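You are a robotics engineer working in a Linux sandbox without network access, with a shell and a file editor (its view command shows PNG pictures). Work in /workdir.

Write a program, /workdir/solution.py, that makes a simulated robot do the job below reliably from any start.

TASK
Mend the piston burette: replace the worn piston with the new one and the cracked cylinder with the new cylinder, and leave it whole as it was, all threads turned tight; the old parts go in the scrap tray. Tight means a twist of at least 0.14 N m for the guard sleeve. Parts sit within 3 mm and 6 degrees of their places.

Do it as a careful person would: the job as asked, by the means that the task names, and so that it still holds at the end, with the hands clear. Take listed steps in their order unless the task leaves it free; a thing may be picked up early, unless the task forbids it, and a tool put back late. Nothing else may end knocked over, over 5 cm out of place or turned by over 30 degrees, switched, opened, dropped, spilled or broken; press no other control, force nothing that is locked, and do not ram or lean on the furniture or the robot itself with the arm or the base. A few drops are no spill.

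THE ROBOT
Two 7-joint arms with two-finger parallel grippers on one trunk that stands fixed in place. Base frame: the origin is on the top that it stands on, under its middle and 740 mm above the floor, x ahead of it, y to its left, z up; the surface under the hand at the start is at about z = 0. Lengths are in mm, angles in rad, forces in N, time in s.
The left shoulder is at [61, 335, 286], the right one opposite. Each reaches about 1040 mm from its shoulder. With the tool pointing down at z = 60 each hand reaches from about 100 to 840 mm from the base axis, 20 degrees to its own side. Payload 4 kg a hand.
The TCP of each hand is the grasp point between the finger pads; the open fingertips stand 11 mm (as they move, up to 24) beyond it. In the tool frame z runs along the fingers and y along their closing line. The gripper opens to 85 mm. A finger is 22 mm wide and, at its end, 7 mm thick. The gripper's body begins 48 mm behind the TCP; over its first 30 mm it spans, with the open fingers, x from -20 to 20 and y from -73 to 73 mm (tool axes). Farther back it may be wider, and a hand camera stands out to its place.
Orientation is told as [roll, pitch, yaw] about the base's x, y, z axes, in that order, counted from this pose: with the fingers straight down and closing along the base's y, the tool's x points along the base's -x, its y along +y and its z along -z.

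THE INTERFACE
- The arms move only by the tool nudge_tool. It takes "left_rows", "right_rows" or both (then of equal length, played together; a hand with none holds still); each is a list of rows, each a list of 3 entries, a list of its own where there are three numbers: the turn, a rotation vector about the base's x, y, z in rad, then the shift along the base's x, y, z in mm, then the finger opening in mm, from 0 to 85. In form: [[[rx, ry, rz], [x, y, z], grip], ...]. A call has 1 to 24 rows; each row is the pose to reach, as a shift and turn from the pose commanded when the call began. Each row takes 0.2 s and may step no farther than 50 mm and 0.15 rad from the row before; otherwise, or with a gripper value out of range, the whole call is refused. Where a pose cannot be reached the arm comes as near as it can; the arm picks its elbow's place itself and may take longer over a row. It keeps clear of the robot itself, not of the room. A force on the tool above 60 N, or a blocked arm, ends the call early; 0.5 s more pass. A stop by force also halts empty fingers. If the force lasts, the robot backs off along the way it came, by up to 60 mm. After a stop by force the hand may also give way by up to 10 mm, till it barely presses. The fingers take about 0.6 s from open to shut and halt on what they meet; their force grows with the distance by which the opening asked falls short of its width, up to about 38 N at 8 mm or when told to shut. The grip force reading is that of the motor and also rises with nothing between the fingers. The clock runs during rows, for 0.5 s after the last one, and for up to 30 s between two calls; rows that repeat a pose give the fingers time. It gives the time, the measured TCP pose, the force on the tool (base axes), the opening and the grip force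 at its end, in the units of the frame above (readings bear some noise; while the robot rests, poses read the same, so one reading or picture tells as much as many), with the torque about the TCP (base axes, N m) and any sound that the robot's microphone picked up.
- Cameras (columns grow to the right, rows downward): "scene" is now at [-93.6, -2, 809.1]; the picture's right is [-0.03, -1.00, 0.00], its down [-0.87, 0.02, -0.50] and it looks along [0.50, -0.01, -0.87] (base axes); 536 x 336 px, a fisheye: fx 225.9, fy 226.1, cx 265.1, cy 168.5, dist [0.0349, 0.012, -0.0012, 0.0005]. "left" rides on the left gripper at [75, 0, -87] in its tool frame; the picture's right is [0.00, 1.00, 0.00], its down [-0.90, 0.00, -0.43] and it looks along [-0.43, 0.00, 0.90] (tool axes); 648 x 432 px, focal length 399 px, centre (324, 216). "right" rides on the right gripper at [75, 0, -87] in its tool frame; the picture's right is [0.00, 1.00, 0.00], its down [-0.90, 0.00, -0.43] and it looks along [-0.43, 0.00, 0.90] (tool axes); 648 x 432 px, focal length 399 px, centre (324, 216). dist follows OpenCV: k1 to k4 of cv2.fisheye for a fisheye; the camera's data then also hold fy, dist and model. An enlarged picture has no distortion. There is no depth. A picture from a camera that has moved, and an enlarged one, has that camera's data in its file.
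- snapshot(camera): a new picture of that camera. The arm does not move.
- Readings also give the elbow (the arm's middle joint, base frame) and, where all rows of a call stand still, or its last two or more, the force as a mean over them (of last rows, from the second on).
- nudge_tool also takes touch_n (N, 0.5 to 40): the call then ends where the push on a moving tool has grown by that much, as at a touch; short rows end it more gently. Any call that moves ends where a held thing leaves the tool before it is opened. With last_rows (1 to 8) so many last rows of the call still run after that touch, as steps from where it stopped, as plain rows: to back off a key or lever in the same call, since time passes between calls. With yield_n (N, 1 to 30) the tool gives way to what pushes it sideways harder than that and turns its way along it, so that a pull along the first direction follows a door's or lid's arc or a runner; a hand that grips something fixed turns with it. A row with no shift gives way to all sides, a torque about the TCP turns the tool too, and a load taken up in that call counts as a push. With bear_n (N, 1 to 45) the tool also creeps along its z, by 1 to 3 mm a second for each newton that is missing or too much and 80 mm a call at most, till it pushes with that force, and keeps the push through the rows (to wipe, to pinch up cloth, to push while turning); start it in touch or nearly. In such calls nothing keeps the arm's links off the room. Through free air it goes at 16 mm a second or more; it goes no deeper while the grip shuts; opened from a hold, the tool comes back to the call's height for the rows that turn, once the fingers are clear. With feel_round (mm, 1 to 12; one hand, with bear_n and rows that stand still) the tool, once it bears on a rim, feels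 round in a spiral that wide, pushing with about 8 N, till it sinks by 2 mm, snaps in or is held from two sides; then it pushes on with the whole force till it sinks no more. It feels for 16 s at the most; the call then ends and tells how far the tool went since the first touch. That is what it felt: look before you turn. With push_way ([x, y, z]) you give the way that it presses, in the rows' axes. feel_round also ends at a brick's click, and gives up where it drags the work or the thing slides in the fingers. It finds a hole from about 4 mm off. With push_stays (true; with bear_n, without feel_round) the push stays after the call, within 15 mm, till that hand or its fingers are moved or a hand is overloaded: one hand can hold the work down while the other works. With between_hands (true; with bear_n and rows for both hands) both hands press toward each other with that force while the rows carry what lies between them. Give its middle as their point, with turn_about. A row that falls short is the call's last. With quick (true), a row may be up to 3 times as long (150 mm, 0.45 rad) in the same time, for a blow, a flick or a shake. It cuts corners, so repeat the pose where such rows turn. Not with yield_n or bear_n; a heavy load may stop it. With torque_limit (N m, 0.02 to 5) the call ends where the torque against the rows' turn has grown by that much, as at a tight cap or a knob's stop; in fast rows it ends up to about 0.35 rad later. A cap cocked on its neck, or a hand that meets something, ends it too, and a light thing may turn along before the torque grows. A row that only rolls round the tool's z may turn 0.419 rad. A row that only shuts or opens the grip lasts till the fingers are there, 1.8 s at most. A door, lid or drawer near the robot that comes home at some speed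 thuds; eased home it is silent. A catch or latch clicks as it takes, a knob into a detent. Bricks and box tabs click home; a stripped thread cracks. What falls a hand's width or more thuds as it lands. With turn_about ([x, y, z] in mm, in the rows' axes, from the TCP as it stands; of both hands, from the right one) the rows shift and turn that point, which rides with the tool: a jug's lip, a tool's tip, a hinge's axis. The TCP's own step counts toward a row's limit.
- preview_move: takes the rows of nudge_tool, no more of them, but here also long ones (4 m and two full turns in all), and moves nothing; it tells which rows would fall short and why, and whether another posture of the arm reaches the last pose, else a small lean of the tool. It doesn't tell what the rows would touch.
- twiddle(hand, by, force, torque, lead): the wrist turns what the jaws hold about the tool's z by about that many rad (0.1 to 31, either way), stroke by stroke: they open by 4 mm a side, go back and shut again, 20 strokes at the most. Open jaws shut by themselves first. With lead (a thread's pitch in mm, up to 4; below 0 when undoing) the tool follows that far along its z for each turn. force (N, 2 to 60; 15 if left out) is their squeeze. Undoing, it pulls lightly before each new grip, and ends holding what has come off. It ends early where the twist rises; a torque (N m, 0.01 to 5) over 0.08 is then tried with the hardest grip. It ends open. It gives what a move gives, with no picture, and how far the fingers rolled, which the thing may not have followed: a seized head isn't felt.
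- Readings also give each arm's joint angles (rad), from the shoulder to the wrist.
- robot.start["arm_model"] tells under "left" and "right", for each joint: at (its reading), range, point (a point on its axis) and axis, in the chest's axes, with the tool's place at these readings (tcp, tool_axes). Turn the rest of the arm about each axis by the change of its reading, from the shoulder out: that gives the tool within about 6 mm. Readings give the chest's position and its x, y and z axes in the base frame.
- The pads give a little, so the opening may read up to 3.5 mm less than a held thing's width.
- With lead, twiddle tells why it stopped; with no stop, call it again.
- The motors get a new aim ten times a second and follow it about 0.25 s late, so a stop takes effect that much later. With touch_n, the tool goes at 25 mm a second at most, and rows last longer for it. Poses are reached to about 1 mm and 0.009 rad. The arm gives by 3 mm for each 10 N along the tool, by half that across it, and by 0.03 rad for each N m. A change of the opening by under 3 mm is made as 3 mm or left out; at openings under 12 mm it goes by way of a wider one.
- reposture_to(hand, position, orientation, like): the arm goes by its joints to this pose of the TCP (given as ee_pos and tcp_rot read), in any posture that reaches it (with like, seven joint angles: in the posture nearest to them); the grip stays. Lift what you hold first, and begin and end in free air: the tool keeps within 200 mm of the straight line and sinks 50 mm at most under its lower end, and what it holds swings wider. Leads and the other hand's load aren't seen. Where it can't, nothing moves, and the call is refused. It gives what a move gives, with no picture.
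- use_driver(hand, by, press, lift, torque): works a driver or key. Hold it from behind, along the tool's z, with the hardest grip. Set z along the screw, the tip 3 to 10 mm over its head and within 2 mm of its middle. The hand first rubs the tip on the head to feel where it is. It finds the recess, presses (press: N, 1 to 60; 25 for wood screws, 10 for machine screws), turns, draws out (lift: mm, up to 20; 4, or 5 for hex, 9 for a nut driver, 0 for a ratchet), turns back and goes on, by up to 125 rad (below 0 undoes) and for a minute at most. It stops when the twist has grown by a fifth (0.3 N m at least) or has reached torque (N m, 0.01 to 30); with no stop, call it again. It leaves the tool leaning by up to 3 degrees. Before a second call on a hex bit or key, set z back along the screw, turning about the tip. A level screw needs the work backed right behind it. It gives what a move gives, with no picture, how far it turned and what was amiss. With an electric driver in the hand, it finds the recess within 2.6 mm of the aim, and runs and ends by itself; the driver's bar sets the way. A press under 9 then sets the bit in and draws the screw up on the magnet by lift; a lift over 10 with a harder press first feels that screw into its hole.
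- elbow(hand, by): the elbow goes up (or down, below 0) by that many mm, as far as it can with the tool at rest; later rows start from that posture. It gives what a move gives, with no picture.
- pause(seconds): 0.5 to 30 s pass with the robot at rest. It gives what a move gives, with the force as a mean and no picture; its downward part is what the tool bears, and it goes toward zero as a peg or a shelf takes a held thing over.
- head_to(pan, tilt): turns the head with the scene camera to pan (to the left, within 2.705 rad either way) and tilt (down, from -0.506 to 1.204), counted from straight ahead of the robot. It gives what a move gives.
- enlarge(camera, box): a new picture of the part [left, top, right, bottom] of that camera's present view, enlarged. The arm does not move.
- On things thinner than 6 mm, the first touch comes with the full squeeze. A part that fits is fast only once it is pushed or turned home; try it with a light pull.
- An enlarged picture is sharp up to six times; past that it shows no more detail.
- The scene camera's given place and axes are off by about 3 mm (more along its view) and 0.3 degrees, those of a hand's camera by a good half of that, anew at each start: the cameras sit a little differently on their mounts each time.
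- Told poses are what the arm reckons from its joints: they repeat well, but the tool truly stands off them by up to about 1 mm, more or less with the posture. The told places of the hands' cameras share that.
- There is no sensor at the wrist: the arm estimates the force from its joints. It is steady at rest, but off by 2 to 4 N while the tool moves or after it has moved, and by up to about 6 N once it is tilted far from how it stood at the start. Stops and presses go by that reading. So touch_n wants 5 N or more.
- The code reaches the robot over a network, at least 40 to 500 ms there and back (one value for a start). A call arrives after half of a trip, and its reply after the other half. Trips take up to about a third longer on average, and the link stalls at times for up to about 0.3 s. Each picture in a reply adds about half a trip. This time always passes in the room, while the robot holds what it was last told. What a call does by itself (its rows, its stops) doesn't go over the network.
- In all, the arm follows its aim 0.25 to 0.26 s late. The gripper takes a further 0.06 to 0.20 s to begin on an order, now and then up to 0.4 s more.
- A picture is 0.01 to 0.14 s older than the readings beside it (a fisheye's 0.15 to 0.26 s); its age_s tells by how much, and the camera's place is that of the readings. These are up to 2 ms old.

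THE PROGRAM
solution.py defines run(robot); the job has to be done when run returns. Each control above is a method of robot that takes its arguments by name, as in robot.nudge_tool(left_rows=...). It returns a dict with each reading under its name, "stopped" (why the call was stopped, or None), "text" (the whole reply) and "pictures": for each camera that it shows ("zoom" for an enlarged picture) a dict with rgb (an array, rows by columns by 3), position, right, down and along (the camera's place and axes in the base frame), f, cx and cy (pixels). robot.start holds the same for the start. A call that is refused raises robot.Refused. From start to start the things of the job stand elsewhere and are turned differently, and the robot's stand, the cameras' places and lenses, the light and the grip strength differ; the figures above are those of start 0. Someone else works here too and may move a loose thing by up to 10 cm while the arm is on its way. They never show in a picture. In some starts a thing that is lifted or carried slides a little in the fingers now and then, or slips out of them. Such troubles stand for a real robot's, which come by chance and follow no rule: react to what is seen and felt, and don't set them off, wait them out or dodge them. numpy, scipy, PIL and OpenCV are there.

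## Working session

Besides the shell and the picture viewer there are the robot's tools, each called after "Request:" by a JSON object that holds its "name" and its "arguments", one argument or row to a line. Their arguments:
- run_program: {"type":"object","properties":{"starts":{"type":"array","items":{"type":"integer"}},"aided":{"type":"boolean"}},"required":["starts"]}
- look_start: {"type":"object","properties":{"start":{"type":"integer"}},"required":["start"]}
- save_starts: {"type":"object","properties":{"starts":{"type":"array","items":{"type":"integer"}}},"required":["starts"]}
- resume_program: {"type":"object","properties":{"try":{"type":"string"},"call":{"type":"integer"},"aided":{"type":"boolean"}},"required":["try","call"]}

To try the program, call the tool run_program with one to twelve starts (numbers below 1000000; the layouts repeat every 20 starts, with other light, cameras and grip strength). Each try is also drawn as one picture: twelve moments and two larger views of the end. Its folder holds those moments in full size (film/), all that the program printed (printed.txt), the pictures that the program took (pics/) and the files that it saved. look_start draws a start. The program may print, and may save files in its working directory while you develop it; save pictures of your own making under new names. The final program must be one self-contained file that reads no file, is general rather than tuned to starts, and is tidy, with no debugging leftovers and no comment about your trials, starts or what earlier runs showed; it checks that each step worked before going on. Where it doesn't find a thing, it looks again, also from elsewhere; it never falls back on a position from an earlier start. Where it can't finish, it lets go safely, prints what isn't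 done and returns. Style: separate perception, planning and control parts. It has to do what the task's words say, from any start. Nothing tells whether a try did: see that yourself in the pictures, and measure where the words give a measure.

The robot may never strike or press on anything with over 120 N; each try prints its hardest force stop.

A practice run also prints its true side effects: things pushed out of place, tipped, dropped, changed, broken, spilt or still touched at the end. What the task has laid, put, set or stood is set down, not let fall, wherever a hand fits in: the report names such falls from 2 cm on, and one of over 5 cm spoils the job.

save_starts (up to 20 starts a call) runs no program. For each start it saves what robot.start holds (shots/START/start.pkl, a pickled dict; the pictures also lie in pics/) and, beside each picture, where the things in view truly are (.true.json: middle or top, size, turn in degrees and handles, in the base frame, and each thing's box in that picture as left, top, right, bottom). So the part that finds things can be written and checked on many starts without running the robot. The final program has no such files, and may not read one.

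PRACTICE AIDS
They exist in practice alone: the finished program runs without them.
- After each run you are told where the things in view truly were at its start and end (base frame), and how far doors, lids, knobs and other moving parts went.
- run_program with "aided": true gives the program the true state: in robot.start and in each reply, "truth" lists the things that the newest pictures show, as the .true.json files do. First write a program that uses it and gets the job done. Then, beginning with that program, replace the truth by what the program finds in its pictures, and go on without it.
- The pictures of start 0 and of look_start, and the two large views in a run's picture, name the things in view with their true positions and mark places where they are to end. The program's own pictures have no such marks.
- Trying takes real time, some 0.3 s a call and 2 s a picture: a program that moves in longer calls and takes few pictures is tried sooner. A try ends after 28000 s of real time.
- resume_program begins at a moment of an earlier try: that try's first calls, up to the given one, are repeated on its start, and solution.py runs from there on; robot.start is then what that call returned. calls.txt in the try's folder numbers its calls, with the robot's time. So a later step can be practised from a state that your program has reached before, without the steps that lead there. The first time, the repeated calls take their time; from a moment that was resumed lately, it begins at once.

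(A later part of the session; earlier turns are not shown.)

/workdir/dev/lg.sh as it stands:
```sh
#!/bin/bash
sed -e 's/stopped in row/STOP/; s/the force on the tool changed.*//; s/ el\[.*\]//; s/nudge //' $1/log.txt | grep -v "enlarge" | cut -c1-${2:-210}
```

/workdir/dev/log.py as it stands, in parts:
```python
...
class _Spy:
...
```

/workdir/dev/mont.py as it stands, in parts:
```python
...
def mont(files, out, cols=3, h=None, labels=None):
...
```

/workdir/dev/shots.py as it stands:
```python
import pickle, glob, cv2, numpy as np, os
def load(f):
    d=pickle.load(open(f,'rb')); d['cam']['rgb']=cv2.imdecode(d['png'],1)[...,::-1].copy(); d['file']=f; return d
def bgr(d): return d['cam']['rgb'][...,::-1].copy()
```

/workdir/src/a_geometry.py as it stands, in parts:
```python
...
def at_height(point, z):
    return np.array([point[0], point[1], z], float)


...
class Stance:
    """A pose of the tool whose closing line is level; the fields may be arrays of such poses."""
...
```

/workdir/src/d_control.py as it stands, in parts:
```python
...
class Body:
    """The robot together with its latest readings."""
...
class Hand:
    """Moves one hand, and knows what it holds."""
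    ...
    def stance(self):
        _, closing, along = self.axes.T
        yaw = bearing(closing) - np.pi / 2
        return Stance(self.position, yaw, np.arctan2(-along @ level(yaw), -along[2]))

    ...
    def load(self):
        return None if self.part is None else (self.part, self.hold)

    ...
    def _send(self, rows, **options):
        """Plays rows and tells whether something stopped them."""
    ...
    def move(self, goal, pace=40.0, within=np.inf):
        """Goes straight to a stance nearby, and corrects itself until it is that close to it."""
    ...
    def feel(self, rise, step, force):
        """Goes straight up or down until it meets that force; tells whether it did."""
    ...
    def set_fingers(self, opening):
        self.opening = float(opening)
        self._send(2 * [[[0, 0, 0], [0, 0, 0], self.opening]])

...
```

```bash
cd /workdir; dev/lg.sh runs/024_start37 330 | tail -32 | cut -c1-330; echo; dev/lg.sh runs/024_start24 130 | grep -B5 -A3 "touch_n': 36"; dev/lg.sh runs/024_start33 400 | tail -4; dev/lg.sh runs/024_start30 | grep  "preview" | cut -c8- | sort | uniq -c | sort -rn | head -5
```

```text
  #185 r5  t332.3 [88.6, 130.3, 164.8] [-0.005, 0.0, -2.269] F[-0.2, -0.1, -0.9] Mz-0.02 w41.7 g0.0 j7 -0.48
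  #187 r4  t334.3 [88.9, 130.6, 111.5] [-0.003, -0.004, -2.269] F[-1.2, 0.2, 0.5] Mz0.07 w41.7 g0.1 j7 -0.459
  #189 r7  t336.7 [89.2, 130.8, 64.9] [0.002, 0.004, -2.269] F[0.9, 0.3, -0.2] Mz0.13 w41.7 g0.1 j7 -0.429
  #190 r2  t338.2 [89.1, 130.7, 64.9] [0.002, 0.004, -2.269] F[0.9, 0.4, -0.2] Mz0.14 w26.0 g34.0 j7 -0.429
  #191 r4  t339.7 [88.2, 131.4, 112.9] [0.002, 0.004, -2.269] F[-0.4, 0.8, -0.6] Mz-0.04 w26.0 g34.2 j7 -0.461
   SLID new cylinder [-0.7  1.5  0. ] 0
  #194 r7  t342.3 [208.4, 150.6, 165.8] [0.002, 0.009, -1.92] F[-0.6, 1.4, 0.1] Mz-0.07 w26.0 g34.0 j7 0.063
  #196 r2  t343.7 [208.1, 150.2, 156.0] [-0.005, 0.003, -1.92] F[1.0, 0.8, 0.2] Mz-0.05 w26.0 g33.9 j7 0.072
  #197 r10 {'touch_n': 7} t346.4 [207.7, 150.0, 145.8] [-0.005, 0.003, -1.922] F[0.6, 1.0, 0.0] Mz0.04 w26.0 g33.5 j7 0.073
  #198 r9 {'touch_n': 15} t348.9 [208.1, 149.7, 120.3] [-0.005, 0.003, -1.922] F[0.7, 1.2, 0.7] Mz0.18 w26.0 g33.6 j7 0.079
  #199 r21 {'touch_n': 36} t353.8 [208.8, 152.4, 109.9] [-0.009, 0.013, -1.92] F[-0.9, -4.0, 25.5] Mz0.15 w26.0 g34.2 j7 0.084
  #200 r1  t354.7 [208.8, 152.5, 109.7] [-0.007, 0.007, -1.92] F[1.6, 1.3, 0.9] Mz0.13 w26.0 g33.5 j7 0.08
  #201 r2  t355.9 [208.8, 152.7, 109.7] [-0.003, -0.002, -1.92] F[0.9, 1.5, 0.5] Mz0.12 w41.7 g0.1 j7 0.077
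  #202 r4  t357.5 [208.8, 153.2, 156.8] [-0.005, -0.002, -1.922] F[-0.1, 1.2, -0.4] Mz0.02 w41.7 g0.0 j7 0.079
  #205 r6  t360.1 [268.7, 289.6, 130.7] [0.005, -0.002, -1.922] F[1.0, 0.8, 0.1] Mz0.05 w44.8 g0.0 j7 0.056
  #207 r4  t361.9 [269.1, 289.8, 78.0] [0.005, -0.002, -1.922] F[0.9, 1.8, 1.4] Mz0.1 w44.8 g0.1 j7 0.059
  #209 r8  t364.4 [269.2, 289.9, 31.0] [-0.003, -0.004, -1.922] F[-0.3, 0.5, 0.3] Mz0.07 w44.8 g0.1 j7 0.068
  #210 r2  t365.9 [269.3, 289.9, 31.3] [-0.003, -0.004, -1.922] F[-0.2, 0.6, 0.5] Mz0.08 w27.7 g33.8 j7 0.068
  #211 r4  t367.4 [268.6, 290.0, 77.8] [-0.003, -0.004, -1.922] F[0.9, 1.6, 0.2] Mz0.06 w27.7 g33.5 j7 0.075
  #214 r10  t370.8 [207.5, 150.0, 181.5] [-0.003, -0.004, -1.92] F[1.3, 1.8, -1.1] Mz0.11 w27.7 g33.6 j7 0.052
  #216 r5  t372.8 [208.0, 150.5, 150.3] [0.005, -0.002, -1.92] F[-0.5, 2.0, 0.7] Mz0.19 w27.7 g33.4 j7 0.07
  #217 r1  t373.7 [207.9, 150.5, 150.4] [0.005, -0.002, -1.92] F[-0.7, 2.0, 0.5] Mz0.19 w27.7 g34.0 j7 0.07
  #218 r1  t374.6 [208.1, 150.5, 150.4] [-0.003, -0.005, -1.921] F[-1.0, 1.8, 0.3] Mz0.15 w27.7 g33.5 j7 0.077
  #219 r1  t375.5 [208.1, 150.5, 150.3] [-0.003, -0.005, -1.92] F[-1.0, 1.8, 0.3] Mz0.15 w27.7 g33.1 j7 0.077
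  #220 r10 {'touch_n': 7} t378.2 [208.3, 150.0, 141.1] [-0.003, -0.005, -1.92] F[0.1, 2.0, 2.5] Mz0.17 w27.7 g33.9 j7 0.08
  #221 r8 {'touch_n': 8} t380.1 [208.3, 150.0, 141.0] [-0.003, -0.005, -1.92] F[0.1, 1.8, 1.1] Mz0.18 w27.7 g33.5 j7 0.079 STOP 5 (right hand): 
  #222 r8 {'touch_n': 8} t381.9 [208.3, 150.0, 141.0] [-0.003, -0.005, -1.92] F[0.1, 1.2, 0.7] Mz0.19 w27.7 g33.9 j7 0.079 STOP 6 (right hand): 
  #223 r8 {'touch_n': 8} t383.7 [208.3, 150.0, 141.0] [-0.003, -0.005, -1.92] F[0.3, 1.1, 0.8] Mz0.19 w27.7 g33.4 j7 0.077 STOP 5 (right hand): 
Trying again: the valve head does not go home.
  #224 r2  t384.8 [208.3, 149.8, 160.2] [0.005, -0.001, -1.92] F[-0.2, 0.6, -1.0] Mz0.12 w27.7 g33.9 j7 0.063
  #226 r13  t387.9 [267.4, 290.7, 144.7] [0.005, -0.001, -1.92] F[-0.7, 0.8, 0.4] Mz0.24 w18.5 g0.1 j7 0.054 heard: thud STOP 11 (right hand): the held thing left the tool; the commanded pose is now the measured one
Stopped: the valve head has left the fingers. Not done: put the valve head back; put the guard sleeve back; turn the guard sleeve tight; take the hands away.

  #158 r10  t276.6 [550.4, -41.8, 166.9] [0.002, 0.0, -2.623] F[0.2, -0.7, -0.3] Mz-0.15 w25.8 g40.1 j7 0.024
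  #160 r2  t277.6 [550.8, -41.6, 156.2] [0.002, 0.0, -2.622] F[0.6, -0.5, 0.2] Mz-0.07 w25.8 g40.2 j7 0.026
  #161 r1  t278.4 [550.8, -41.7, 156.1] [0.002, 0.0, -2.622] F[0.6, -0.4, 0.2] Mz-0.07 w25.8 g40.2 j7 0.026
  #162 r10 {'touch_n': 7} t280.9 [550.2, -41.7, 146.1] [0.002, 0.0, -2.622] F[0.6, -0.6, -1.2] Mz-0.05 w25.8 g40.3 j7 0.026
  #163 r9 {'touch_n': 15} t283.3 [550.6, -41.5, 121.1] [0.002, 0.0, -2.622] F[-0.4, -0.2, -1.6] Mz-0.09 w25.8 g40.1 j7 0.037
  #164 r22 {'touch_n': 36} t288.2 [552.0, -41.3, 112.8] [0.004, 0.005, -2.623] F[-8.3, -5.6, 27.6] Mz-0.14 w25.8 g40.2 j7 0.035
  #165 r15 {'touch_n': 36} t291.8 [554.3, -39.9, 99.7] [-0.002, 0.017, -2.616] F[-3.8, -4.4, 32.1] Mz-0.12 w25.8 g40.7 j7 0.045
  #166 r1  t292.5 [554.6, -39.8, 99.5] [0.0, 0.007, -2.616] F[-0.7, -1.8, 1.2] Mz-0.26 w25.8 g40.0 j7 0.044
  #167 r2  t293.6 [554.6, -39.7, 99.5] [0.0, 0.007, -2.616] F[0.6, -1.2, 0.7] Mz-0.09 w41.5 g0.1 j7 0.044
  #168 r4  t295.0 [554.7, -39.9, 147.1] [0.0, 0.009, -2.616] F[0.1, -0.8, -0.7] Mz-0.22 w41.5 g0.2 j7 0.038
  #5 head_ r0 {'pan': 0.0, 'tilt': 1.15} t20.1 [540.0, -330.1, 600.2] [-0.007, 0.897, -3.14] F[-0.4, 0.4, -0.6] Mz-0.21 w85.1 g0.1 j7 -0.035
  #8 r15  t24.9 [339.5, -51.3, 409.3] [0.0, 0.423, -2.517] F[1.6, 1.7, -0.3] Mz-0.13 w85.1 g0.0 j7 -0.208
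  #9 r14  t28.4 [158.8, 200.3, 237.6] [-0.002, 0.004, -1.957] F[0.6, 0.6, 0.2] Mz0.03 w85.1 g0.1 j7 -0.426
Stopped: no clear way for the right hand. Not done: find the burette and its parts; take off the guard sleeve; take off the valve head; scrap the cracked cylinder; scrap the worn piston; fit the new piston; fit the new cylinder; put the valve head back; put the guard sleeve back; turn the guard sleeve tight; take the hands away.
```

```bash
cd /workdir; cat > dev/moves.py <<'E'
import sys; sys.path.insert(0,'/workdir/dev')
import pickle, glob, numpy as np
for run in sys.argv[1:]:
    last={}
    for f in sorted(glob.glob(run+'/shot*.pkl')):
        d=pickle.load(open(f,'rb')); tag=d['tag']
        held=tag.get('held') if isinstance(tag,dict) else None
        for t in d['truth'] or []:
            if 'centre' not in t: continue
            n=t['name']; c=np.array(t['centre'])
            if n==held: last.pop(n,None); continue
            if n in last and np.linalg.norm(c-last[n][0])>6 and abs(c[2]-last[n][0][2])<8:
                side=tag['side'] if isinstance(tag,dict) else 'right'
                print(run[-7:],n,last[n][0],'->',c,'%.0f'%np.linalg.norm(c-last[n][0]),'tilt',t['tilt'],'seen',last[n][1],f[-8:-4],tag['kind'] if isinstance(tag,dict) else tag, tag['part'] if isinstance(tag,dict) else '', d['read'][side+'_ee_pos'])
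            last[n]=(c,f[-8:-4])
E
python3 dev/moves.py runs/023_* runs/024_*; grep -h "touch_n': 36" runs/02[234]_*/log.txt | awk '{print $7,$8,$9,$13,$14,$15,$18,$21}' | cut -c1-90
```

```text
start31 valve head [288. 290.  18.] -> [339. 318.  18.] 58 tilt 0 seen 0187 0189 sight valve head [288.3, 289.8, 77.7]
start34 guard sleeve [328. -60.  45.] -> [ 299. -106.   45.] 54 tilt 0 seen 0203 0205 sight guard sleeve [327.1, -59.6, 130.2]
start38 guard sleeve [347.  20.  45.] -> [346. -64.  46.] 84 tilt 0 seen 0205 0207 sight guard sleeve [346.8, 20.2, 130.8]
[208.4, -1.3, 109.0] F[-0.9, 4.7, 32.9] g42.1 el[335,
[308.1, -0.5, 108.4] F[-5.9, 5.1, 31.3] g43.9 el[49,
[158.4, 51.7, 104.7] F[-1.5, -2.7, 21.3] g28.7 el[161,
[208.2, 100.6, 109.4] F[-3.1, -7.5, 32.3] g37.4 el[95,
[208.2, 100.4, 109.9] F[-0.9, -6.6, 30.9] g36.6 el[159,
[208.4, 1.8, 110.1] F[-2.9, -5.6, 31.1] g43.1 el[176,
[258.5, 101.8, 112.4] F[-5.5, -7.5, 32.6] g41.5 el[163,
[259.0, 104.3, 94.0] F[-4.6, -2.2, 27.4] g41.8 el[167,
[552.0, -41.3, 112.8] F[-8.3, -5.6, 27.6] g40.2 el[314,
[554.3, -39.9, 99.7] F[-3.8, -4.4, 32.1] g40.7 el[318,
[208.4, 100.3, 110.0] F[-0.6, -6.8, 28.4] g36.1 el[164,
[258.2, 50.9, 108.3] F[-3.0, -6.8, 26.2] g39.7 el[185,
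[208.7, 151.7, 110.0] F[-3.3, -8.3, 29.5] g45.1 el[83,
[258.3, 50.9, 110.4] F[-2.6, -8.4, 32.4] g44.0 el[192,
[208.3, -1.1, 110.3] F[-0.9, 0.7, 1.7] g40.3 el[331,
[308.4, -0.8, 110.1] F[-3.4, 5.3, 34.0] g43.2 el[353,
[308.4, 1.0, 109.9] F[-1.9, -4.8, 30.7] g43.8 el[221,
[208.8, 152.4, 109.9] F[-0.9, -4.0, 25.5] g34.2 el[115,
[208.5, -0.4, 109.3] F[1.4, 0.1, -0.2] g42.6 el[306,
```

```bash
cd /workdir; cat > dev/t4.py <<'E'
def run(robot):
    robot=_Spy(robot,True)
    body=Body(robot); h=Hand(body,'right')
    def T():
        r=robot.enlarge(camera='right',box=[174,130,474,330])
        print([(t['name'],t['centre'],t['tilt'],t['foot_top_z']) for t in r['truth'] if 'cyl' in t['name'] and 'new' in t['name']]); return r
    r=T(); c=[t for t in r['truth'] if t['name']=='new cylinder'][0]['centre']
    yaw=h.stance.yaw
    h.move(Stance(at_height(c,152),yaw),within=0.6); h.set_fingers(16)
    h.feel(-20,1.2,8); T()
    for f in (20,30,38,45):
        h._send(8*[[[0,0,0],[0,0,0],h.opening]],bear_n=f); h.aim=h.position,h.axes; T()
    h.move(Stance(at_height(c,160),yaw)); T()
    h.feel(-28,1.2,8)
E
cat src/a_geometry.py src/c_planning.py src/d_control.py dev/log.py dev/t4.py > solution.py
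```

```text
(no output)
```

Request:
{"name": "resume_program", "arguments": {
  "try": "runs/024_start37",
  "call": 202,
  "aided": true
}}

```text
start 37: the program crashed; ended at 375 s after 14 calls; force stops 0; side effects: pb cylinder is still touched; picture: runs/025_start37/film.png
truly, at the start (base frame, mm): new cylinder middle [245.0, 404.0, 35.0], turned -52.0 degrees; guard sleeve middle [208.0, 150.0, 92.0], turned -90.0 degrees; scrap top [218.0, -100.0, 4.0], turned -90.0 degrees; burette leaflet middle [466.0, 272.0, 133.0], turned -74.0 degrees; scrap tray middle [218.0, -100.0, 14.0], turned -90.0 degrees
truly, at the end (base frame, mm): new piston middle [208.0, 150.0, 74.0], turned -119.0 degrees; new cylinder middle [209.0, 151.0, 81.0], turned 68.0 degrees; valve head middle [269.0, 290.0, 18.0], turned -100.0 degrees; guard sleeve middle [328.0, 50.0, 45.0], turned 130.0 degrees; cracked cylinder middle [218.0, -73.0, 39.0], turned -100.0 degrees; scrap top [218.0, -100.0, 4.0], turned -90.0 degrees; burette leaflet middle [466.0, 272.0, 133.0], turned -74.0 degrees; scrap tray middle [218.0, -100.0, 14.0], turned -90.0 degrees
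  #1 enlarge right
[('new cylinder', [209.0, 151.0, 83.0], 2, [47.0, 118.0])]
  #2 nudge r1  t358.7 [208.6, 151.1, 152.3] [0.003, 0.002, -1.92] F[-0.6, 0.9, 0.1] Mz0.1 w41.7 g0.0 j7 0.072 el[104, -93, 631]
  #3 nudge r2  t360.0 [208.4, 151.3, 152.2] [0.003, 0.002, -1.92] F[-0.6, 0.8, 0.1] Mz0.09 w15.7 g0.0 j7 0.072 el[104, -93, 631]
  #4 nudge r17 {'touch_n': 8} t363.2 [208.6, 150.4, 141.9] [0.003, 0.002, -1.92] F[0.5, 1.2, 2.2] Mz0.13 w16.0 g0.1 j7 0.075 el[106, -89, 628] stopped in row 13 (right hand): the force on the tool changed by as much as was asked; the commanded pose now lies on the row's line, as far along as the tool got
  #5 enlarge right
[('new cylinder', [209.0, 151.0, 83.0], 2, [47.0, 118.0])]
  #6 nudge r8 {'bear_n': 20} t365.8 [208.5, 150.6, 141.4] [0.0, 0.002, -1.92] F[-1.2, -4.6, 19.5] Mz0.14 w16.0 g1.5 j7 0.077 el[107, -89, 628]
  #7 enlarge right
[('new cylinder', [209.0, 151.0, 83.0], 2, [47.0, 118.0])]
  #8 nudge r8 {'bear_n': 30} t368.4 [208.8, 151.6, 140.9] [0.0, 0.005, -1.922] F[-2.0, -6.7, 30.1] Mz0.12 w16.5 g1.9 j7 0.077 el[107, -89, 628]
  #9 enlarge right
[('new cylinder', [209.0, 151.0, 82.0], 3, [47.0, 118.0])]
  #10 nudge r8 {'bear_n': 38} t371.0 [208.6, 151.6, 140.5] [0.0, 0.005, -1.922] F[-2.9, -9.8, 39.0] Mz0.11 w16.8 g3.5 j7 0.075 el[107, -89, 627]
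  #11 enlarge right
[('new cylinder', [209.0, 151.0, 82.0], 3, [46.0, 118.0])]
  #12 nudge r8 {'bear_n': 45} t373.5 [208.8, 151.5, 139.2] [0.0, 0.005, -1.922] F[-3.5, -11.3, 44.9] Mz0.08 w16.8 g3.9 j7 0.075 el[107, -88, 627]
  #13 enlarge right
[('new cylinder', [209.0, 151.0, 81.0], 3, [45.0, 116.0])]
  #14 nudge r1  t374.7 [209.2, 151.7, 139.6] [0.002, -0.009, -1.92] F[-0.5, 0.4, 9.1] Mz0.08 w15.7 g0.2 j7 0.072 el[109, -86, 625]
Traceback (most recent call last):
  File "solution.py", line 680, in run
    h.move(Stance(at_height(c,160),yaw)); T()
    ~~~~~~^^^^^^^^^^^^^^^^^^^^^^^^^^^^^^
  File "solution.py", line 587, in move
    self.follow(leg(start, replace(goal, yaw=start.yaw + wrap(goal.yaw - start.yaw)), pace))
    ~~~~~~~~~~~^^^^^^^^^^^^^^^^^^^^^^^^^^^^^^^^^^^^^^^^^^^^^^^^^^^^^^^^^^^^^^^^^^^^^^^^^^^^^
  File "solution.py", line 574, in follow
    raise Setback(f"the {self.side} hand fell short")
<run_path>.Setback: the right hand fell short
```

Request:
{"name": "resume_program", "arguments": {
  "try": "runs/024_start24",
  "call": 168,
  "aided": true
}}

```text
start 24: the program crashed; ended at 310 s after 14 calls; force stops 0; side effects: pb cylinder is still touched; picture: runs/026_start24/film.png
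truly, at the start (base frame, mm): new piston middle [243.0, 28.0, 13.0], turned -145.0 degrees; new cylinder middle [567.0, 61.0, 35.0], turned -18.0 degrees; guard sleeve middle [550.0, -42.0, 92.0], turned 0.0 degrees; scrap top [800.0, -32.0, 4.0], turned 0.0 degrees; burette leaflet middle [470.0, 262.0, 133.0], turned 2.0 degrees
truly, at the end (base frame, mm): new piston middle [550.0, -42.0, 74.0], turned -170.0 degrees; new cylinder middle [551.0, -42.0, 81.0], turned -57.0 degrees; valve head middle [370.0, 38.0, 18.0], turned 20.0 degrees; guard sleeve middle [571.0, -221.0, 45.0], turned -137.0 degrees; scrap top [800.0, -32.0, 4.0], turned 0.0 degrees; scrap tray middle [800.0, -32.0, 14.0], turned 0.0 degrees; burette leaflet middle [470.0, 262.0, 133.0], turned 2.0 degrees
 cylinder', [551.0, -41.0, 82.0], 3, [46.0, 118.0])]
  #2 nudge r1  t295.8 [551.2, -41.0, 150.8] [-0.005, 0.0, -2.616] F[-0.3, -0.3, -0.5] Mz-0.13 w41.5 g0.1 j7 0.04 el[304, -181, 595]
  #3 nudge r2  t297.0 [551.0, -41.0, 151.7] [-0.005, 0.0, -2.616] F[1.0, -0.4, -0.3] Mz-0.14 w15.6 g0.1 j7 0.038 el[304, -182, 595]
  #4 nudge r17 {'touch_n': 8} t300.3 [550.6, -41.1, 141.1] [-0.005, -0.001, -2.616] F[0.4, -1.7, 0.7] Mz-0.05 w15.6 g0.0 j7 0.038 el[307, -180, 592] stopped in row 14 (right hand): the force on the tool changed by as much as was asked; the commanded pose now lies on the row's line, as far along as the tool got
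  #5 enlarge right
[('new cylinder', [551.0, -41.0, 82.0], 3, [46.0, 118.0])]
  #6 nudge r8 {'bear_n': 20} t302.5 [550.8, -41.1, 140.7] [-0.004, 0.0, -2.618] F[-5.9, -5.5, 20.3] Mz-0.05 w16.0 g1.4 j7 0.037 el[307, -180, 592]
  #7 enlarge right
[('new cylinder', [551.0, -41.0, 82.0], 3, [46.0, 118.0])]
  #8 nudge r8 {'bear_n': 30} t304.8 [550.8, -41.3, 140.4] [-0.004, 0.002, -2.616] F[-9.2, -7.5, 29.8] Mz-0.07 w16.3 g1.9 j7 0.038 el[307, -180, 592]
  #9 enlarge right
[('new cylinder', [551.0, -42.0, 82.0], 3, [46.0, 118.0])]
  #10 nudge r8 {'bear_n': 38} t307.0 [550.9, -41.5, 140.2] [-0.005, 0.002, -2.616] F[-11.8, -9.0, 37.6] Mz-0.02 w16.3 g3.3 j7 0.04 el[307, -181, 592]
  #11 enlarge right
[('new cylinder', [551.0, -42.0, 82.0], 3, [46.0, 118.0])]
  #12 nudge r8 {'bear_n': 45} t309.2 [551.0, -41.6, 139.9] [-0.005, 0.003, -2.616] F[-14.4, -10.6, 45.2] Mz-0.01 w16.7 g4.1 j7 0.04 el[307, -181, 592]
  #13 enlarge right
[('new cylinder', [551.0, -42.0, 82.0], 3, [46.0, 117.0])]
  #14 nudge r1  t310.0 [550.8, -41.0, 140.1] [0.005, -0.005, -2.616] F[-3.6, -3.2, 13.4] Mz-0.02 w16.0 g0.8 j7 0.031 el[307, -178, 591]
Traceback (most recent call last):
  File "solution.py", line 680, in run
    h.move(Stance(at_height(c,160),yaw)); T()
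    ~~~~~~^^^^^^^^^^^^^^^^^^^^^^^^^^^^^^
  File "solution.py", line 587, in move
    self.follow(leg(start, replace(goal, yaw=start.yaw + wrap(goal.yaw - start.yaw)), pace))
    ~~~~~~~~~~~^^^^^^^^^^^^^^^^^^^^^^^^^^^^^^^^^^^^^^^^^^^^^^^^^^^^^^^^^^^^^^^^^^^^^^^^^^^^^
  File "solution.py", line 574, in follow
    raise Setback(f"the {self.side} hand fell short")
<run_path>.Setback: the right hand fell short
```

```bash
cd /workdir; cat > dev/t4.py <<'E'
def run(robot):
    robot=_Spy(robot,True)
    body=Body(robot); h=Hand(body,'right'); h.opening=18.
    def T():
        r=robot.enlarge(camera='right',box=[174,130,474,330])
        print([(t['centre'],t['tilt'],t['foot_top_z']) for t in r['truth'] if 'cyl' in t['name'] and 'new' in t['name']]); return r
    r=T()
    h.feel(-8,1.2,6)
    for f in (10,18,24):
        h._send(10*[[[0,0,0],[0,0,0],h.opening]],bear_n=f,yield_n=1); T()
    h._send([[[0,0,0],[0,0,7],18]]);h._send(2*[[[0,0,0],[0,0,0],42]]); h._send([[[0,0,0],[0,0,20],42],[[0,0,0],[0,0,40],42]]); h.aim=h.position,h.axes
    r=T(); c=[t for t in r['truth'] if t['name']=='new cylinder'][0]['centre']
    yaw=h.stance.yaw; h.opening=42.
    h.move(Stance(at_height(c,152),yaw),within=0.6); h.set_fingers(16)
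    h.feel(-20,1.2,8)
    for f in (25,35,45):
        h._send(10*[[[0,0,0],[0,0,0],h.opening]],bear_n=f,yield_n=1); T()
    h._send([[[0,0,0],[0,0,15],16],[[0,0,0],[0,0,30],16]]); T()
E
cat src/a_geometry.py src/c_planning.py src/d_control.py dev/log.py dev/t4.py | sed 's/ el{\[round(v) for v in r\[side+._elbow.\]\]}//; s/l\[:170\]/l[:40]/' > solution.py
```

```text
(no output)
```

Request:
{"name": "resume_program", "arguments": {
  "try": "runs/024_start37",
  "call": 198,
  "aided": true
}}

```text
start 37: the program ran to its end; ended at 381 s after 24 calls; force stops 0; side effects: pb cylinder is still touched; picture: runs/027_start37/film.png
truly, at the start (base frame, mm): new cylinder middle [245.0, 404.0, 35.0], turned -52.0 degrees; guard sleeve middle [208.0, 150.0, 92.0], turned -90.0 degrees; scrap top [218.0, -100.0, 4.0], turned -90.0 degrees; burette leaflet middle [466.0, 272.0, 133.0], turned -74.0 degrees; scrap tray middle [218.0, -100.0, 14.0], turned -90.0 degrees
truly, at the end (base frame, mm): new piston middle [208.0, 150.0, 74.0], turned -120.0 degrees; new cylinder middle [208.0, 149.0, 80.0], turned 69.0 degrees; valve head middle [269.0, 290.0, 18.0], turned -100.0 degrees; guard sleeve middle [328.0, 50.0, 45.0], turned 130.0 degrees; cracked cylinder middle [218.0, -73.0, 39.0], turned -100.0 degrees; scrap top [218.0, -100.0, 4.0], turned -90.0 degrees; scrap tray middle [218.0, -100.0, 14.0], turned -90.0 degrees; burette leaflet middle [466.0, 272.0, 133.0], turned -74.0 degrees
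08.0, 149.0, 91.0], 1, [56.0, 126.0])]
  #2 nudge r7 {'touch_n': 6} t351.2 [208.1, 150.7, 118.3] [-0.005, 0.003, -1.922] F[0.9, 0.8, 0.7] Mz0.13 w26.0 g34.5 j7 0.079 stopped in row 7 (right hand): the force
  #3 nudge r10 {'bear_n': 10, 'yield_n': 1} t353.9 [208.1, 150.8, 118.1] [-0.004, 0.002, -1.92] F[-0.1, 0.5, 10.7] Mz0.11 w26.0 g34.0 j7 0.077
  #4 enlarge right
[([208.0, 150.0, 88.0], 1, [53.0, 123.0])]
  #5 nudge r10 {'bear_n': 18, 'yield_n': 1} t356.9 [208.0, 151.6, 113.2] [0.003, 0.0, -1.92] F[0.5, 0.2, 17.3] Mz0.01 w26.0 g33.9 j7 0.07
  #6 enlarge right
[([208.0, 151.0, 83.0], 0, [48.0, 118.0])]
  #7 nudge r10 {'bear_n': 24, 'yield_n': 1} t359.9 [207.9, 151.5, 112.3] [0.002, 0.005, -1.918] F[0.2, 1.0, 23.4] Mz0.03 w26.0 g34.0 j7 0.072
  #8 enlarge right
[([208.0, 151.0, 82.0], 0, [47.0, 118.0])]
  #9 nudge r1  t361.1 [207.9, 151.5, 112.3] [0.002, 0.005, -1.918] F[1.4, 5.3, 10.7] Mz0.04 w26.0 g33.6 j7 0.07
  #10 nudge r2  t362.8 [207.9, 151.5, 112.2] [0.002, 0.005, -1.918] F[0.8, 0.8, 0.7] Mz0.03 w41.7 g0.2 j7 0.07
  #11 nudge r2  t363.9 [206.5, 147.6, 145.7] [0.0, -0.016, -1.92] F[-0.1, 0.4, 0.9] Mz0.02 w41.7 g0.1 j7 0.058
  #12 enlarge right
[([208.0, 151.0, 82.0], 0, [47.0, 118.0])]
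  #13 nudge r1  t365.1 [208.3, 150.0, 151.5] [0.003, 0.0, -1.918] F[0.0, 1.6, 0.2] Mz0.15 w41.7 g0.0 j7 0.056
  #14 nudge r1  t365.9 [208.2, 151.2, 151.3] [0.003, 0.0, -1.918] F[0.1, 1.5, 0.2] Mz0.19 w41.7 g0.1 j7 0.054
  #15 nudge r2  t367.4 [208.3, 151.2, 151.1] [0.003, 0.0, -1.918] F[0.1, 1.5, 0.2] Mz0.19 w15.7 g0.0 j7 0.054
  #16 nudge r17 {'touch_n': 8} t370.9 [208.1, 150.7, 141.6] [0.002, 0.0, -1.918] F[0.6, 1.0, 1.2] Mz0.1 w15.7 g0.0 j7 0.056 stopped in row 14 (right hand): the forc
  #17 nudge r10 {'bear_n': 25, 'yield_n': 1} t373.6 [207.9, 150.6, 138.6] [0.005, 0.003, -1.918] F[-0.9, -0.1, 24.8] Mz0.15 w16.0 g1.1 j7 0.052
  #18 enlarge right
[([208.0, 151.0, 80.0], 0, [45.0, 115.0])]
  #19 nudge r10 {'bear_n': 35, 'yield_n': 1} t376.5 [208.1, 150.1, 138.4] [0.0, 0.007, -1.918] F[-0.3, 1.1, 35.1] Mz0.13 w16.5 g2.0 j7 0.058
  #20 enlarge right
[([208.0, 150.0, 80.0], 0, [45.0, 115.0])]
  #21 nudge r10 {'bear_n': 45, 'yield_n': 1} t379.5 [207.9, 150.1, 138.5] [0.002, 0.01, -1.918] F[0.1, 1.7, 45.9] Mz0.15 w16.8 g4.0 j7 0.056
  #22 enlarge right
[([208.0, 150.0, 80.0], 0, [45.0, 115.0])]
  #23 nudge r2  t381.0 [205.0, 140.7, 139.6] [0.005, -0.023, -1.918] F[0.3, 1.2, -0.3] Mz0.26 w15.7 g0.0 j7 0.049
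  #24 enlarge right
[([208.0, 149.0, 80.0], 2, [45.0, 116.0])]
```

Request:
{"name": "resume_program", "arguments": {
  "try": "runs/024_start24",
  "call": 163,
  "aided": true
}}

```text
start 24: the program ran to its end; ended at 312 s after 23 calls; force stops 0; side effects: pb cylinder is still touched; picture: runs/028_start24/film.png
truly, at the start (base frame, mm): new piston middle [243.0, 28.0, 13.0], turned -145.0 degrees; new cylinder middle [567.0, 61.0, 35.0], turned -18.0 degrees; guard sleeve middle [550.0, -42.0, 92.0], turned 0.0 degrees; scrap top [800.0, -32.0, 4.0], turned 0.0 degrees; burette leaflet middle [470.0, 262.0, 133.0], turned 2.0 degrees
truly, at the end (base frame, mm): new piston middle [550.0, -42.0, 74.0], turned -174.0 degrees; new cylinder middle [549.0, -43.0, 80.0], turned -58.0 degrees; valve head middle [370.0, 38.0, 18.0], turned 20.0 degrees; guard sleeve middle [571.0, -221.0, 45.0], turned -137.0 degrees; scrap top [800.0, -32.0, 4.0], turned 0.0 degrees; scrap tray middle [800.0, -32.0, 14.0], turned 0.0 degrees; burette leaflet middle [470.0, 262.0, 133.0], turned 2.0 degrees
  #1 enlarge right
[([550.0, -42.0, 91.0], 0, [56.0, 126.0])]
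  #2 nudge r7 {'touch_n': 6} t285.1 [550.4, -41.8, 118.4] [0.002, 0.0, -2.622] F[1.2, 0.8, 0.6] Mz-0.06 w25.8 g40.4 j7 0.037 stopped in row 6 (right hand): the force
  #3 nudge r10 {'bear_n': 10, 'yield_n': 1} t287.7 [550.5, -42.0, 118.3] [-0.002, 0.0, -2.621] F[0.2, 0.6, 9.3] Mz-0.08 w25.8 g40.1 j7 0.04
  #4 enlarge right
[([550.0, -42.0, 88.0], 0, [53.0, 123.0])]
  #5 nudge r10 {'bear_n': 18, 'yield_n': 1} t290.3 [550.7, -42.1, 116.9] [-0.007, 0.003, -2.621] F[0.3, -0.3, 17.5] Mz-0.04 w25.8 g40.2 j7 0.045
  #6 enlarge right
[([550.0, -42.0, 87.0], 1, [51.0, 122.0])]
  #7 nudge r10 {'bear_n': 24, 'yield_n': 1} t292.9 [550.5, -43.1, 113.0] [-0.019, 0.021, -2.622] F[0.6, -1.2, 21.8] Mz-0.05 w25.8 g40.4 j7 0.056
  #8 enlarge right
[([550.0, -42.0, 83.0], 1, [48.0, 118.0])]
  #9 nudge r1  t293.8 [550.5, -43.1, 113.0] [-0.019, 0.021, -2.622] F[3.4, 0.2, 12.6] Mz-0.09 w25.8 g40.9 j7 0.056
  #10 nudge r2  t295.3 [550.5, -43.1, 113.0] [-0.019, 0.021, -2.622] F[0.8, -0.9, -0.1] Mz-0.1 w41.5 g0.0 j7 0.056
  #11 nudge r2  t296.3 [545.7, -45.6, 144.2] [-0.019, 0.004, -2.622] F[1.0, 0.0, -0.1] Mz-0.13 w41.5 g0.0 j7 0.051
  #12 enlarge right
[([550.0, -42.0, 83.0], 1, [48.0, 118.0])]
  #13 nudge r1  t297.1 [549.8, -41.9, 150.8] [-0.005, -0.007, -2.621] F[0.2, 0.3, -0.4] Mz-0.09 w41.5 g0.2 j7 0.035
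  #14 nudge r2  t298.3 [549.9, -41.8, 151.1] [0.0, 0.002, -2.622] F[1.1, -0.1, -0.2] Mz-0.04 w15.6 g0.1 j7 0.031
  #15 nudge r17 {'touch_n': 8} t301.5 [550.3, -41.7, 141.5] [0.0, 0.0, -2.622] F[0.3, -0.8, 1.3] Mz0.03 w15.6 g0.1 j7 0.033 stopped in row 13 (right hand): the forc
  #16 nudge r10 {'bear_n': 25, 'yield_n': 1} t304.0 [549.8, -40.6, 140.8] [0.009, 0.014, -2.62] F[-0.7, -0.2, 24.7] Mz0.04 w16.0 g1.7 j7 0.024
  #17 enlarge right
[([550.0, -42.0, 82.0], 0, [47.0, 117.0])]
  #18 nudge r10 {'bear_n': 35, 'yield_n': 1} t306.6 [550.2, -39.8, 138.2] [0.01, -0.012, -2.625] F[-0.9, 0.1, 36.3] Mz-0.06 w16.3 g2.9 j7 0.017
  #19 enlarge right
[([550.0, -42.0, 80.0], 0, [45.0, 115.0])]
  #20 nudge r10 {'bear_n': 45, 'yield_n': 1} t309.8 [550.1, -40.0, 138.2] [0.01, -0.003, -2.625] F[3.1, 1.9, 44.6] Mz-0.07 w15.0 g11.5 j7 0.017
  #21 enlarge right
[([550.0, -42.0, 80.0], 0, [45.0, 115.0])]
  #22 nudge r2  t311.4 [543.3, -45.9, 139.7] [0.012, -0.028, -2.627] F[0.5, 0.2, 0.8] Mz-0.13 w16.0 g0.1 j7 0.016 stopped in row 2 (right hand): the held 
  #23 enlarge right
[([549.0, -43.0, 80.0], 2, [45.0, 116.0])]
```

```bash
cd /workdir; for r in runs/027_start37 runs/028_start24; do grep -v enlarge $r/printed.txt | cut -c1-150; done
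```

```text
[([208.0, 149.0, 91.0], 1, [56.0, 126.0])]
  #2 nudge r7 {'touch_n': 6} t351.2 [208.1, 150.7, 118.3] [-0.005, 0.003, -1.922] F[0.9, 0.8, 0.7] Mz0.13 w26.0 g34.5 j7 0.079 stopped in row 7 (right
  #3 nudge r10 {'bear_n': 10, 'yield_n': 1} t353.9 [208.1, 150.8, 118.1] [-0.004, 0.002, -1.92] F[-0.1, 0.5, 10.7] Mz0.11 w26.0 g34.0 j7 0.077
[([208.0, 150.0, 88.0], 1, [53.0, 123.0])]
  #5 nudge r10 {'bear_n': 18, 'yield_n': 1} t356.9 [208.0, 151.6, 113.2] [0.003, 0.0, -1.92] F[0.5, 0.2, 17.3] Mz0.01 w26.0 g33.9 j7 0.07
[([208.0, 151.0, 83.0], 0, [48.0, 118.0])]
  #7 nudge r10 {'bear_n': 24, 'yield_n': 1} t359.9 [207.9, 151.5, 112.3] [0.002, 0.005, -1.918] F[0.2, 1.0, 23.4] Mz0.03 w26.0 g34.0 j7 0.072
[([208.0, 151.0, 82.0], 0, [47.0, 118.0])]
  #9 nudge r1  t361.1 [207.9, 151.5, 112.3] [0.002, 0.005, -1.918] F[1.4, 5.3, 10.7] Mz0.04 w26.0 g33.6 j7 0.07
  #10 nudge r2  t362.8 [207.9, 151.5, 112.2] [0.002, 0.005, -1.918] F[0.8, 0.8, 0.7] Mz0.03 w41.7 g0.2 j7 0.07
  #11 nudge r2  t363.9 [206.5, 147.6, 145.7] [0.0, -0.016, -1.92] F[-0.1, 0.4, 0.9] Mz0.02 w41.7 g0.1 j7 0.058
[([208.0, 151.0, 82.0], 0, [47.0, 118.0])]
  #13 nudge r1  t365.1 [208.3, 150.0, 151.5] [0.003, 0.0, -1.918] F[0.0, 1.6, 0.2] Mz0.15 w41.7 g0.0 j7 0.056
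  #14 nudge r1  t365.9 [208.2, 151.2, 151.3] [0.003, 0.0, -1.918] F[0.1, 1.5, 0.2] Mz0.19 w41.7 g0.1 j7 0.054
  #15 nudge r2  t367.4 [208.3, 151.2, 151.1] [0.003, 0.0, -1.918] F[0.1, 1.5, 0.2] Mz0.19 w15.7 g0.0 j7 0.054
  #16 nudge r17 {'touch_n': 8} t370.9 [208.1, 150.7, 141.6] [0.002, 0.0, -1.918] F[0.6, 1.0, 1.2] Mz0.1 w15.7 g0.0 j7 0.056 stopped in row 14 (right h
  #17 nudge r10 {'bear_n': 25, 'yield_n': 1} t373.6 [207.9, 150.6, 138.6] [0.005, 0.003, -1.918] F[-0.9, -0.1, 24.8] Mz0.15 w16.0 g1.1 j7 0.052
[([208.0, 151.0, 80.0], 0, [45.0, 115.0])]
  #19 nudge r10 {'bear_n': 35, 'yield_n': 1} t376.5 [208.1, 150.1, 138.4] [0.0, 0.007, -1.918] F[-0.3, 1.1, 35.1] Mz0.13 w16.5 g2.0 j7 0.058
[([208.0, 150.0, 80.0], 0, [45.0, 115.0])]
  #21 nudge r10 {'bear_n': 45, 'yield_n': 1} t379.5 [207.9, 150.1, 138.5] [0.002, 0.01, -1.918] F[0.1, 1.7, 45.9] Mz0.15 w16.8 g4.0 j7 0.056
[([208.0, 150.0, 80.0], 0, [45.0, 115.0])]
  #23 nudge r2  t381.0 [205.0, 140.7, 139.6] [0.005, -0.023, -1.918] F[0.3, 1.2, -0.3] Mz0.26 w15.7 g0.0 j7 0.049
[([208.0, 149.0, 80.0], 2, [45.0, 116.0])]
[([550.0, -42.0, 91.0], 0, [56.0, 126.0])]
  #2 nudge r7 {'touch_n': 6} t285.1 [550.4, -41.8, 118.4] [0.002, 0.0, -2.622] F[1.2, 0.8, 0.6] Mz-0.06 w25.8 g40.4 j7 0.037 stopped in row 6 (right h
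  #3 nudge r10 {'bear_n': 10, 'yield_n': 1} t287.7 [550.5, -42.0, 118.3] [-0.002, 0.0, -2.621] F[0.2, 0.6, 9.3] Mz-0.08 w25.8 g40.1 j7 0.04
[([550.0, -42.0, 88.0], 0, [53.0, 123.0])]
  #5 nudge r10 {'bear_n': 18, 'yield_n': 1} t290.3 [550.7, -42.1, 116.9] [-0.007, 0.003, -2.621] F[0.3, -0.3, 17.5] Mz-0.04 w25.8 g40.2 j7 0.045
[([550.0, -42.0, 87.0], 1, [51.0, 122.0])]
  #7 nudge r10 {'bear_n': 24, 'yield_n': 1} t292.9 [550.5, -43.1, 113.0] [-0.019, 0.021, -2.622] F[0.6, -1.2, 21.8] Mz-0.05 w25.8 g40.4 j7 0.056
[([550.0, -42.0, 83.0], 1, [48.0, 118.0])]
  #9 nudge r1  t293.8 [550.5, -43.1, 113.0] [-0.019, 0.021, -2.622] F[3.4, 0.2, 12.6] Mz-0.09 w25.8 g40.9 j7 0.056
  #10 nudge r2  t295.3 [550.5, -43.1, 113.0] [-0.019, 0.021, -2.622] F[0.8, -0.9, -0.1] Mz-0.1 w41.5 g0.0 j7 0.056
  #11 nudge r2  t296.3 [545.7, -45.6, 144.2] [-0.019, 0.004, -2.622] F[1.0, 0.0, -0.1] Mz-0.13 w41.5 g0.0 j7 0.051
[([550.0, -42.0, 83.0], 1, [48.0, 118.0])]
  #13 nudge r1  t297.1 [549.8, -41.9, 150.8] [-0.005, -0.007, -2.621] F[0.2, 0.3, -0.4] Mz-0.09 w41.5 g0.2 j7 0.035
  #14 nudge r2  t298.3 [549.9, -41.8, 151.1] [0.0, 0.002, -2.622] F[1.1, -0.1, -0.2] Mz-0.04 w15.6 g0.1 j7 0.031
  #15 nudge r17 {'touch_n': 8} t301.5 [550.3, -41.7, 141.5] [0.0, 0.0, -2.622] F[0.3, -0.8, 1.3] Mz0.03 w15.6 g0.1 j7 0.033 stopped in row 13 (right h
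  #16 nudge r10 {'bear_n': 25, 'yield_n': 1} t304.0 [549.8, -40.6, 140.8] [0.009, 0.014, -2.62] F[-0.7, -0.2, 24.7] Mz0.04 w16.0 g1.7 j7 0.024
[([550.0, -42.0, 82.0], 0, [47.0, 117.0])]
  #18 nudge r10 {'bear_n': 35, 'yield_n': 1} t306.6 [550.2, -39.8, 138.2] [0.01, -0.012, -2.625] F[-0.9, 0.1, 36.3] Mz-0.06 w16.3 g2.9 j7 0.017
[([550.0, -42.0, 80.0], 0, [45.0, 115.0])]
  #20 nudge r10 {'bear_n': 45, 'yield_n': 1} t309.8 [550.1, -40.0, 138.2] [0.01, -0.003, -2.625] F[3.1, 1.9, 44.6] Mz-0.07 w15.0 g11.5 j7 0.017
[([550.0, -42.0, 80.0], 0, [45.0, 115.0])]
  #22 nudge r2  t311.4 [543.3, -45.9, 139.7] [0.012, -0.028, -2.627] F[0.5, 0.2, 0.8] Mz-0.13 w16.0 g0.1 j7 0.016 stopped in row 2 (right hand): the h
[([549.0, -43.0, 80.0], 2, [45.0, 116.0])]
```

```bash
cd /workdir; cat > dev/v3.py <<'E'
import sys; sys.path.insert(0,'/workdir/dev')
from shots import *; from mont import mont
fs=[];labs=[];seen=set()
for f in sorted(glob.glob(sys.argv[1]+'/shot*.pkl')):
    d=load(f); t=d['tag']
    if not isinstance(t,dict) or t['reach']>50: continue
    key=(t['kind'],t['part'],round(t['foot'][2]/30), round(d['read'][t['side']+'_ee_pos'][2]/40) if t['kind']=='view' else 0)
    if key in seen: continue
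    seen.add(key)
    fs.append(bgr(d)); labs.append(f"{f[-8:-4]} {t['kind']} {t['part']}")
a,b=int(sys.argv[2]),int(sys.argv[3]); print(len(fs))
mont(fs[a:b],'pics/m.png',5,266,labs[a:b])
E
python3 dev/v3.py runs/024_start32 0 35
```

```text
26
```

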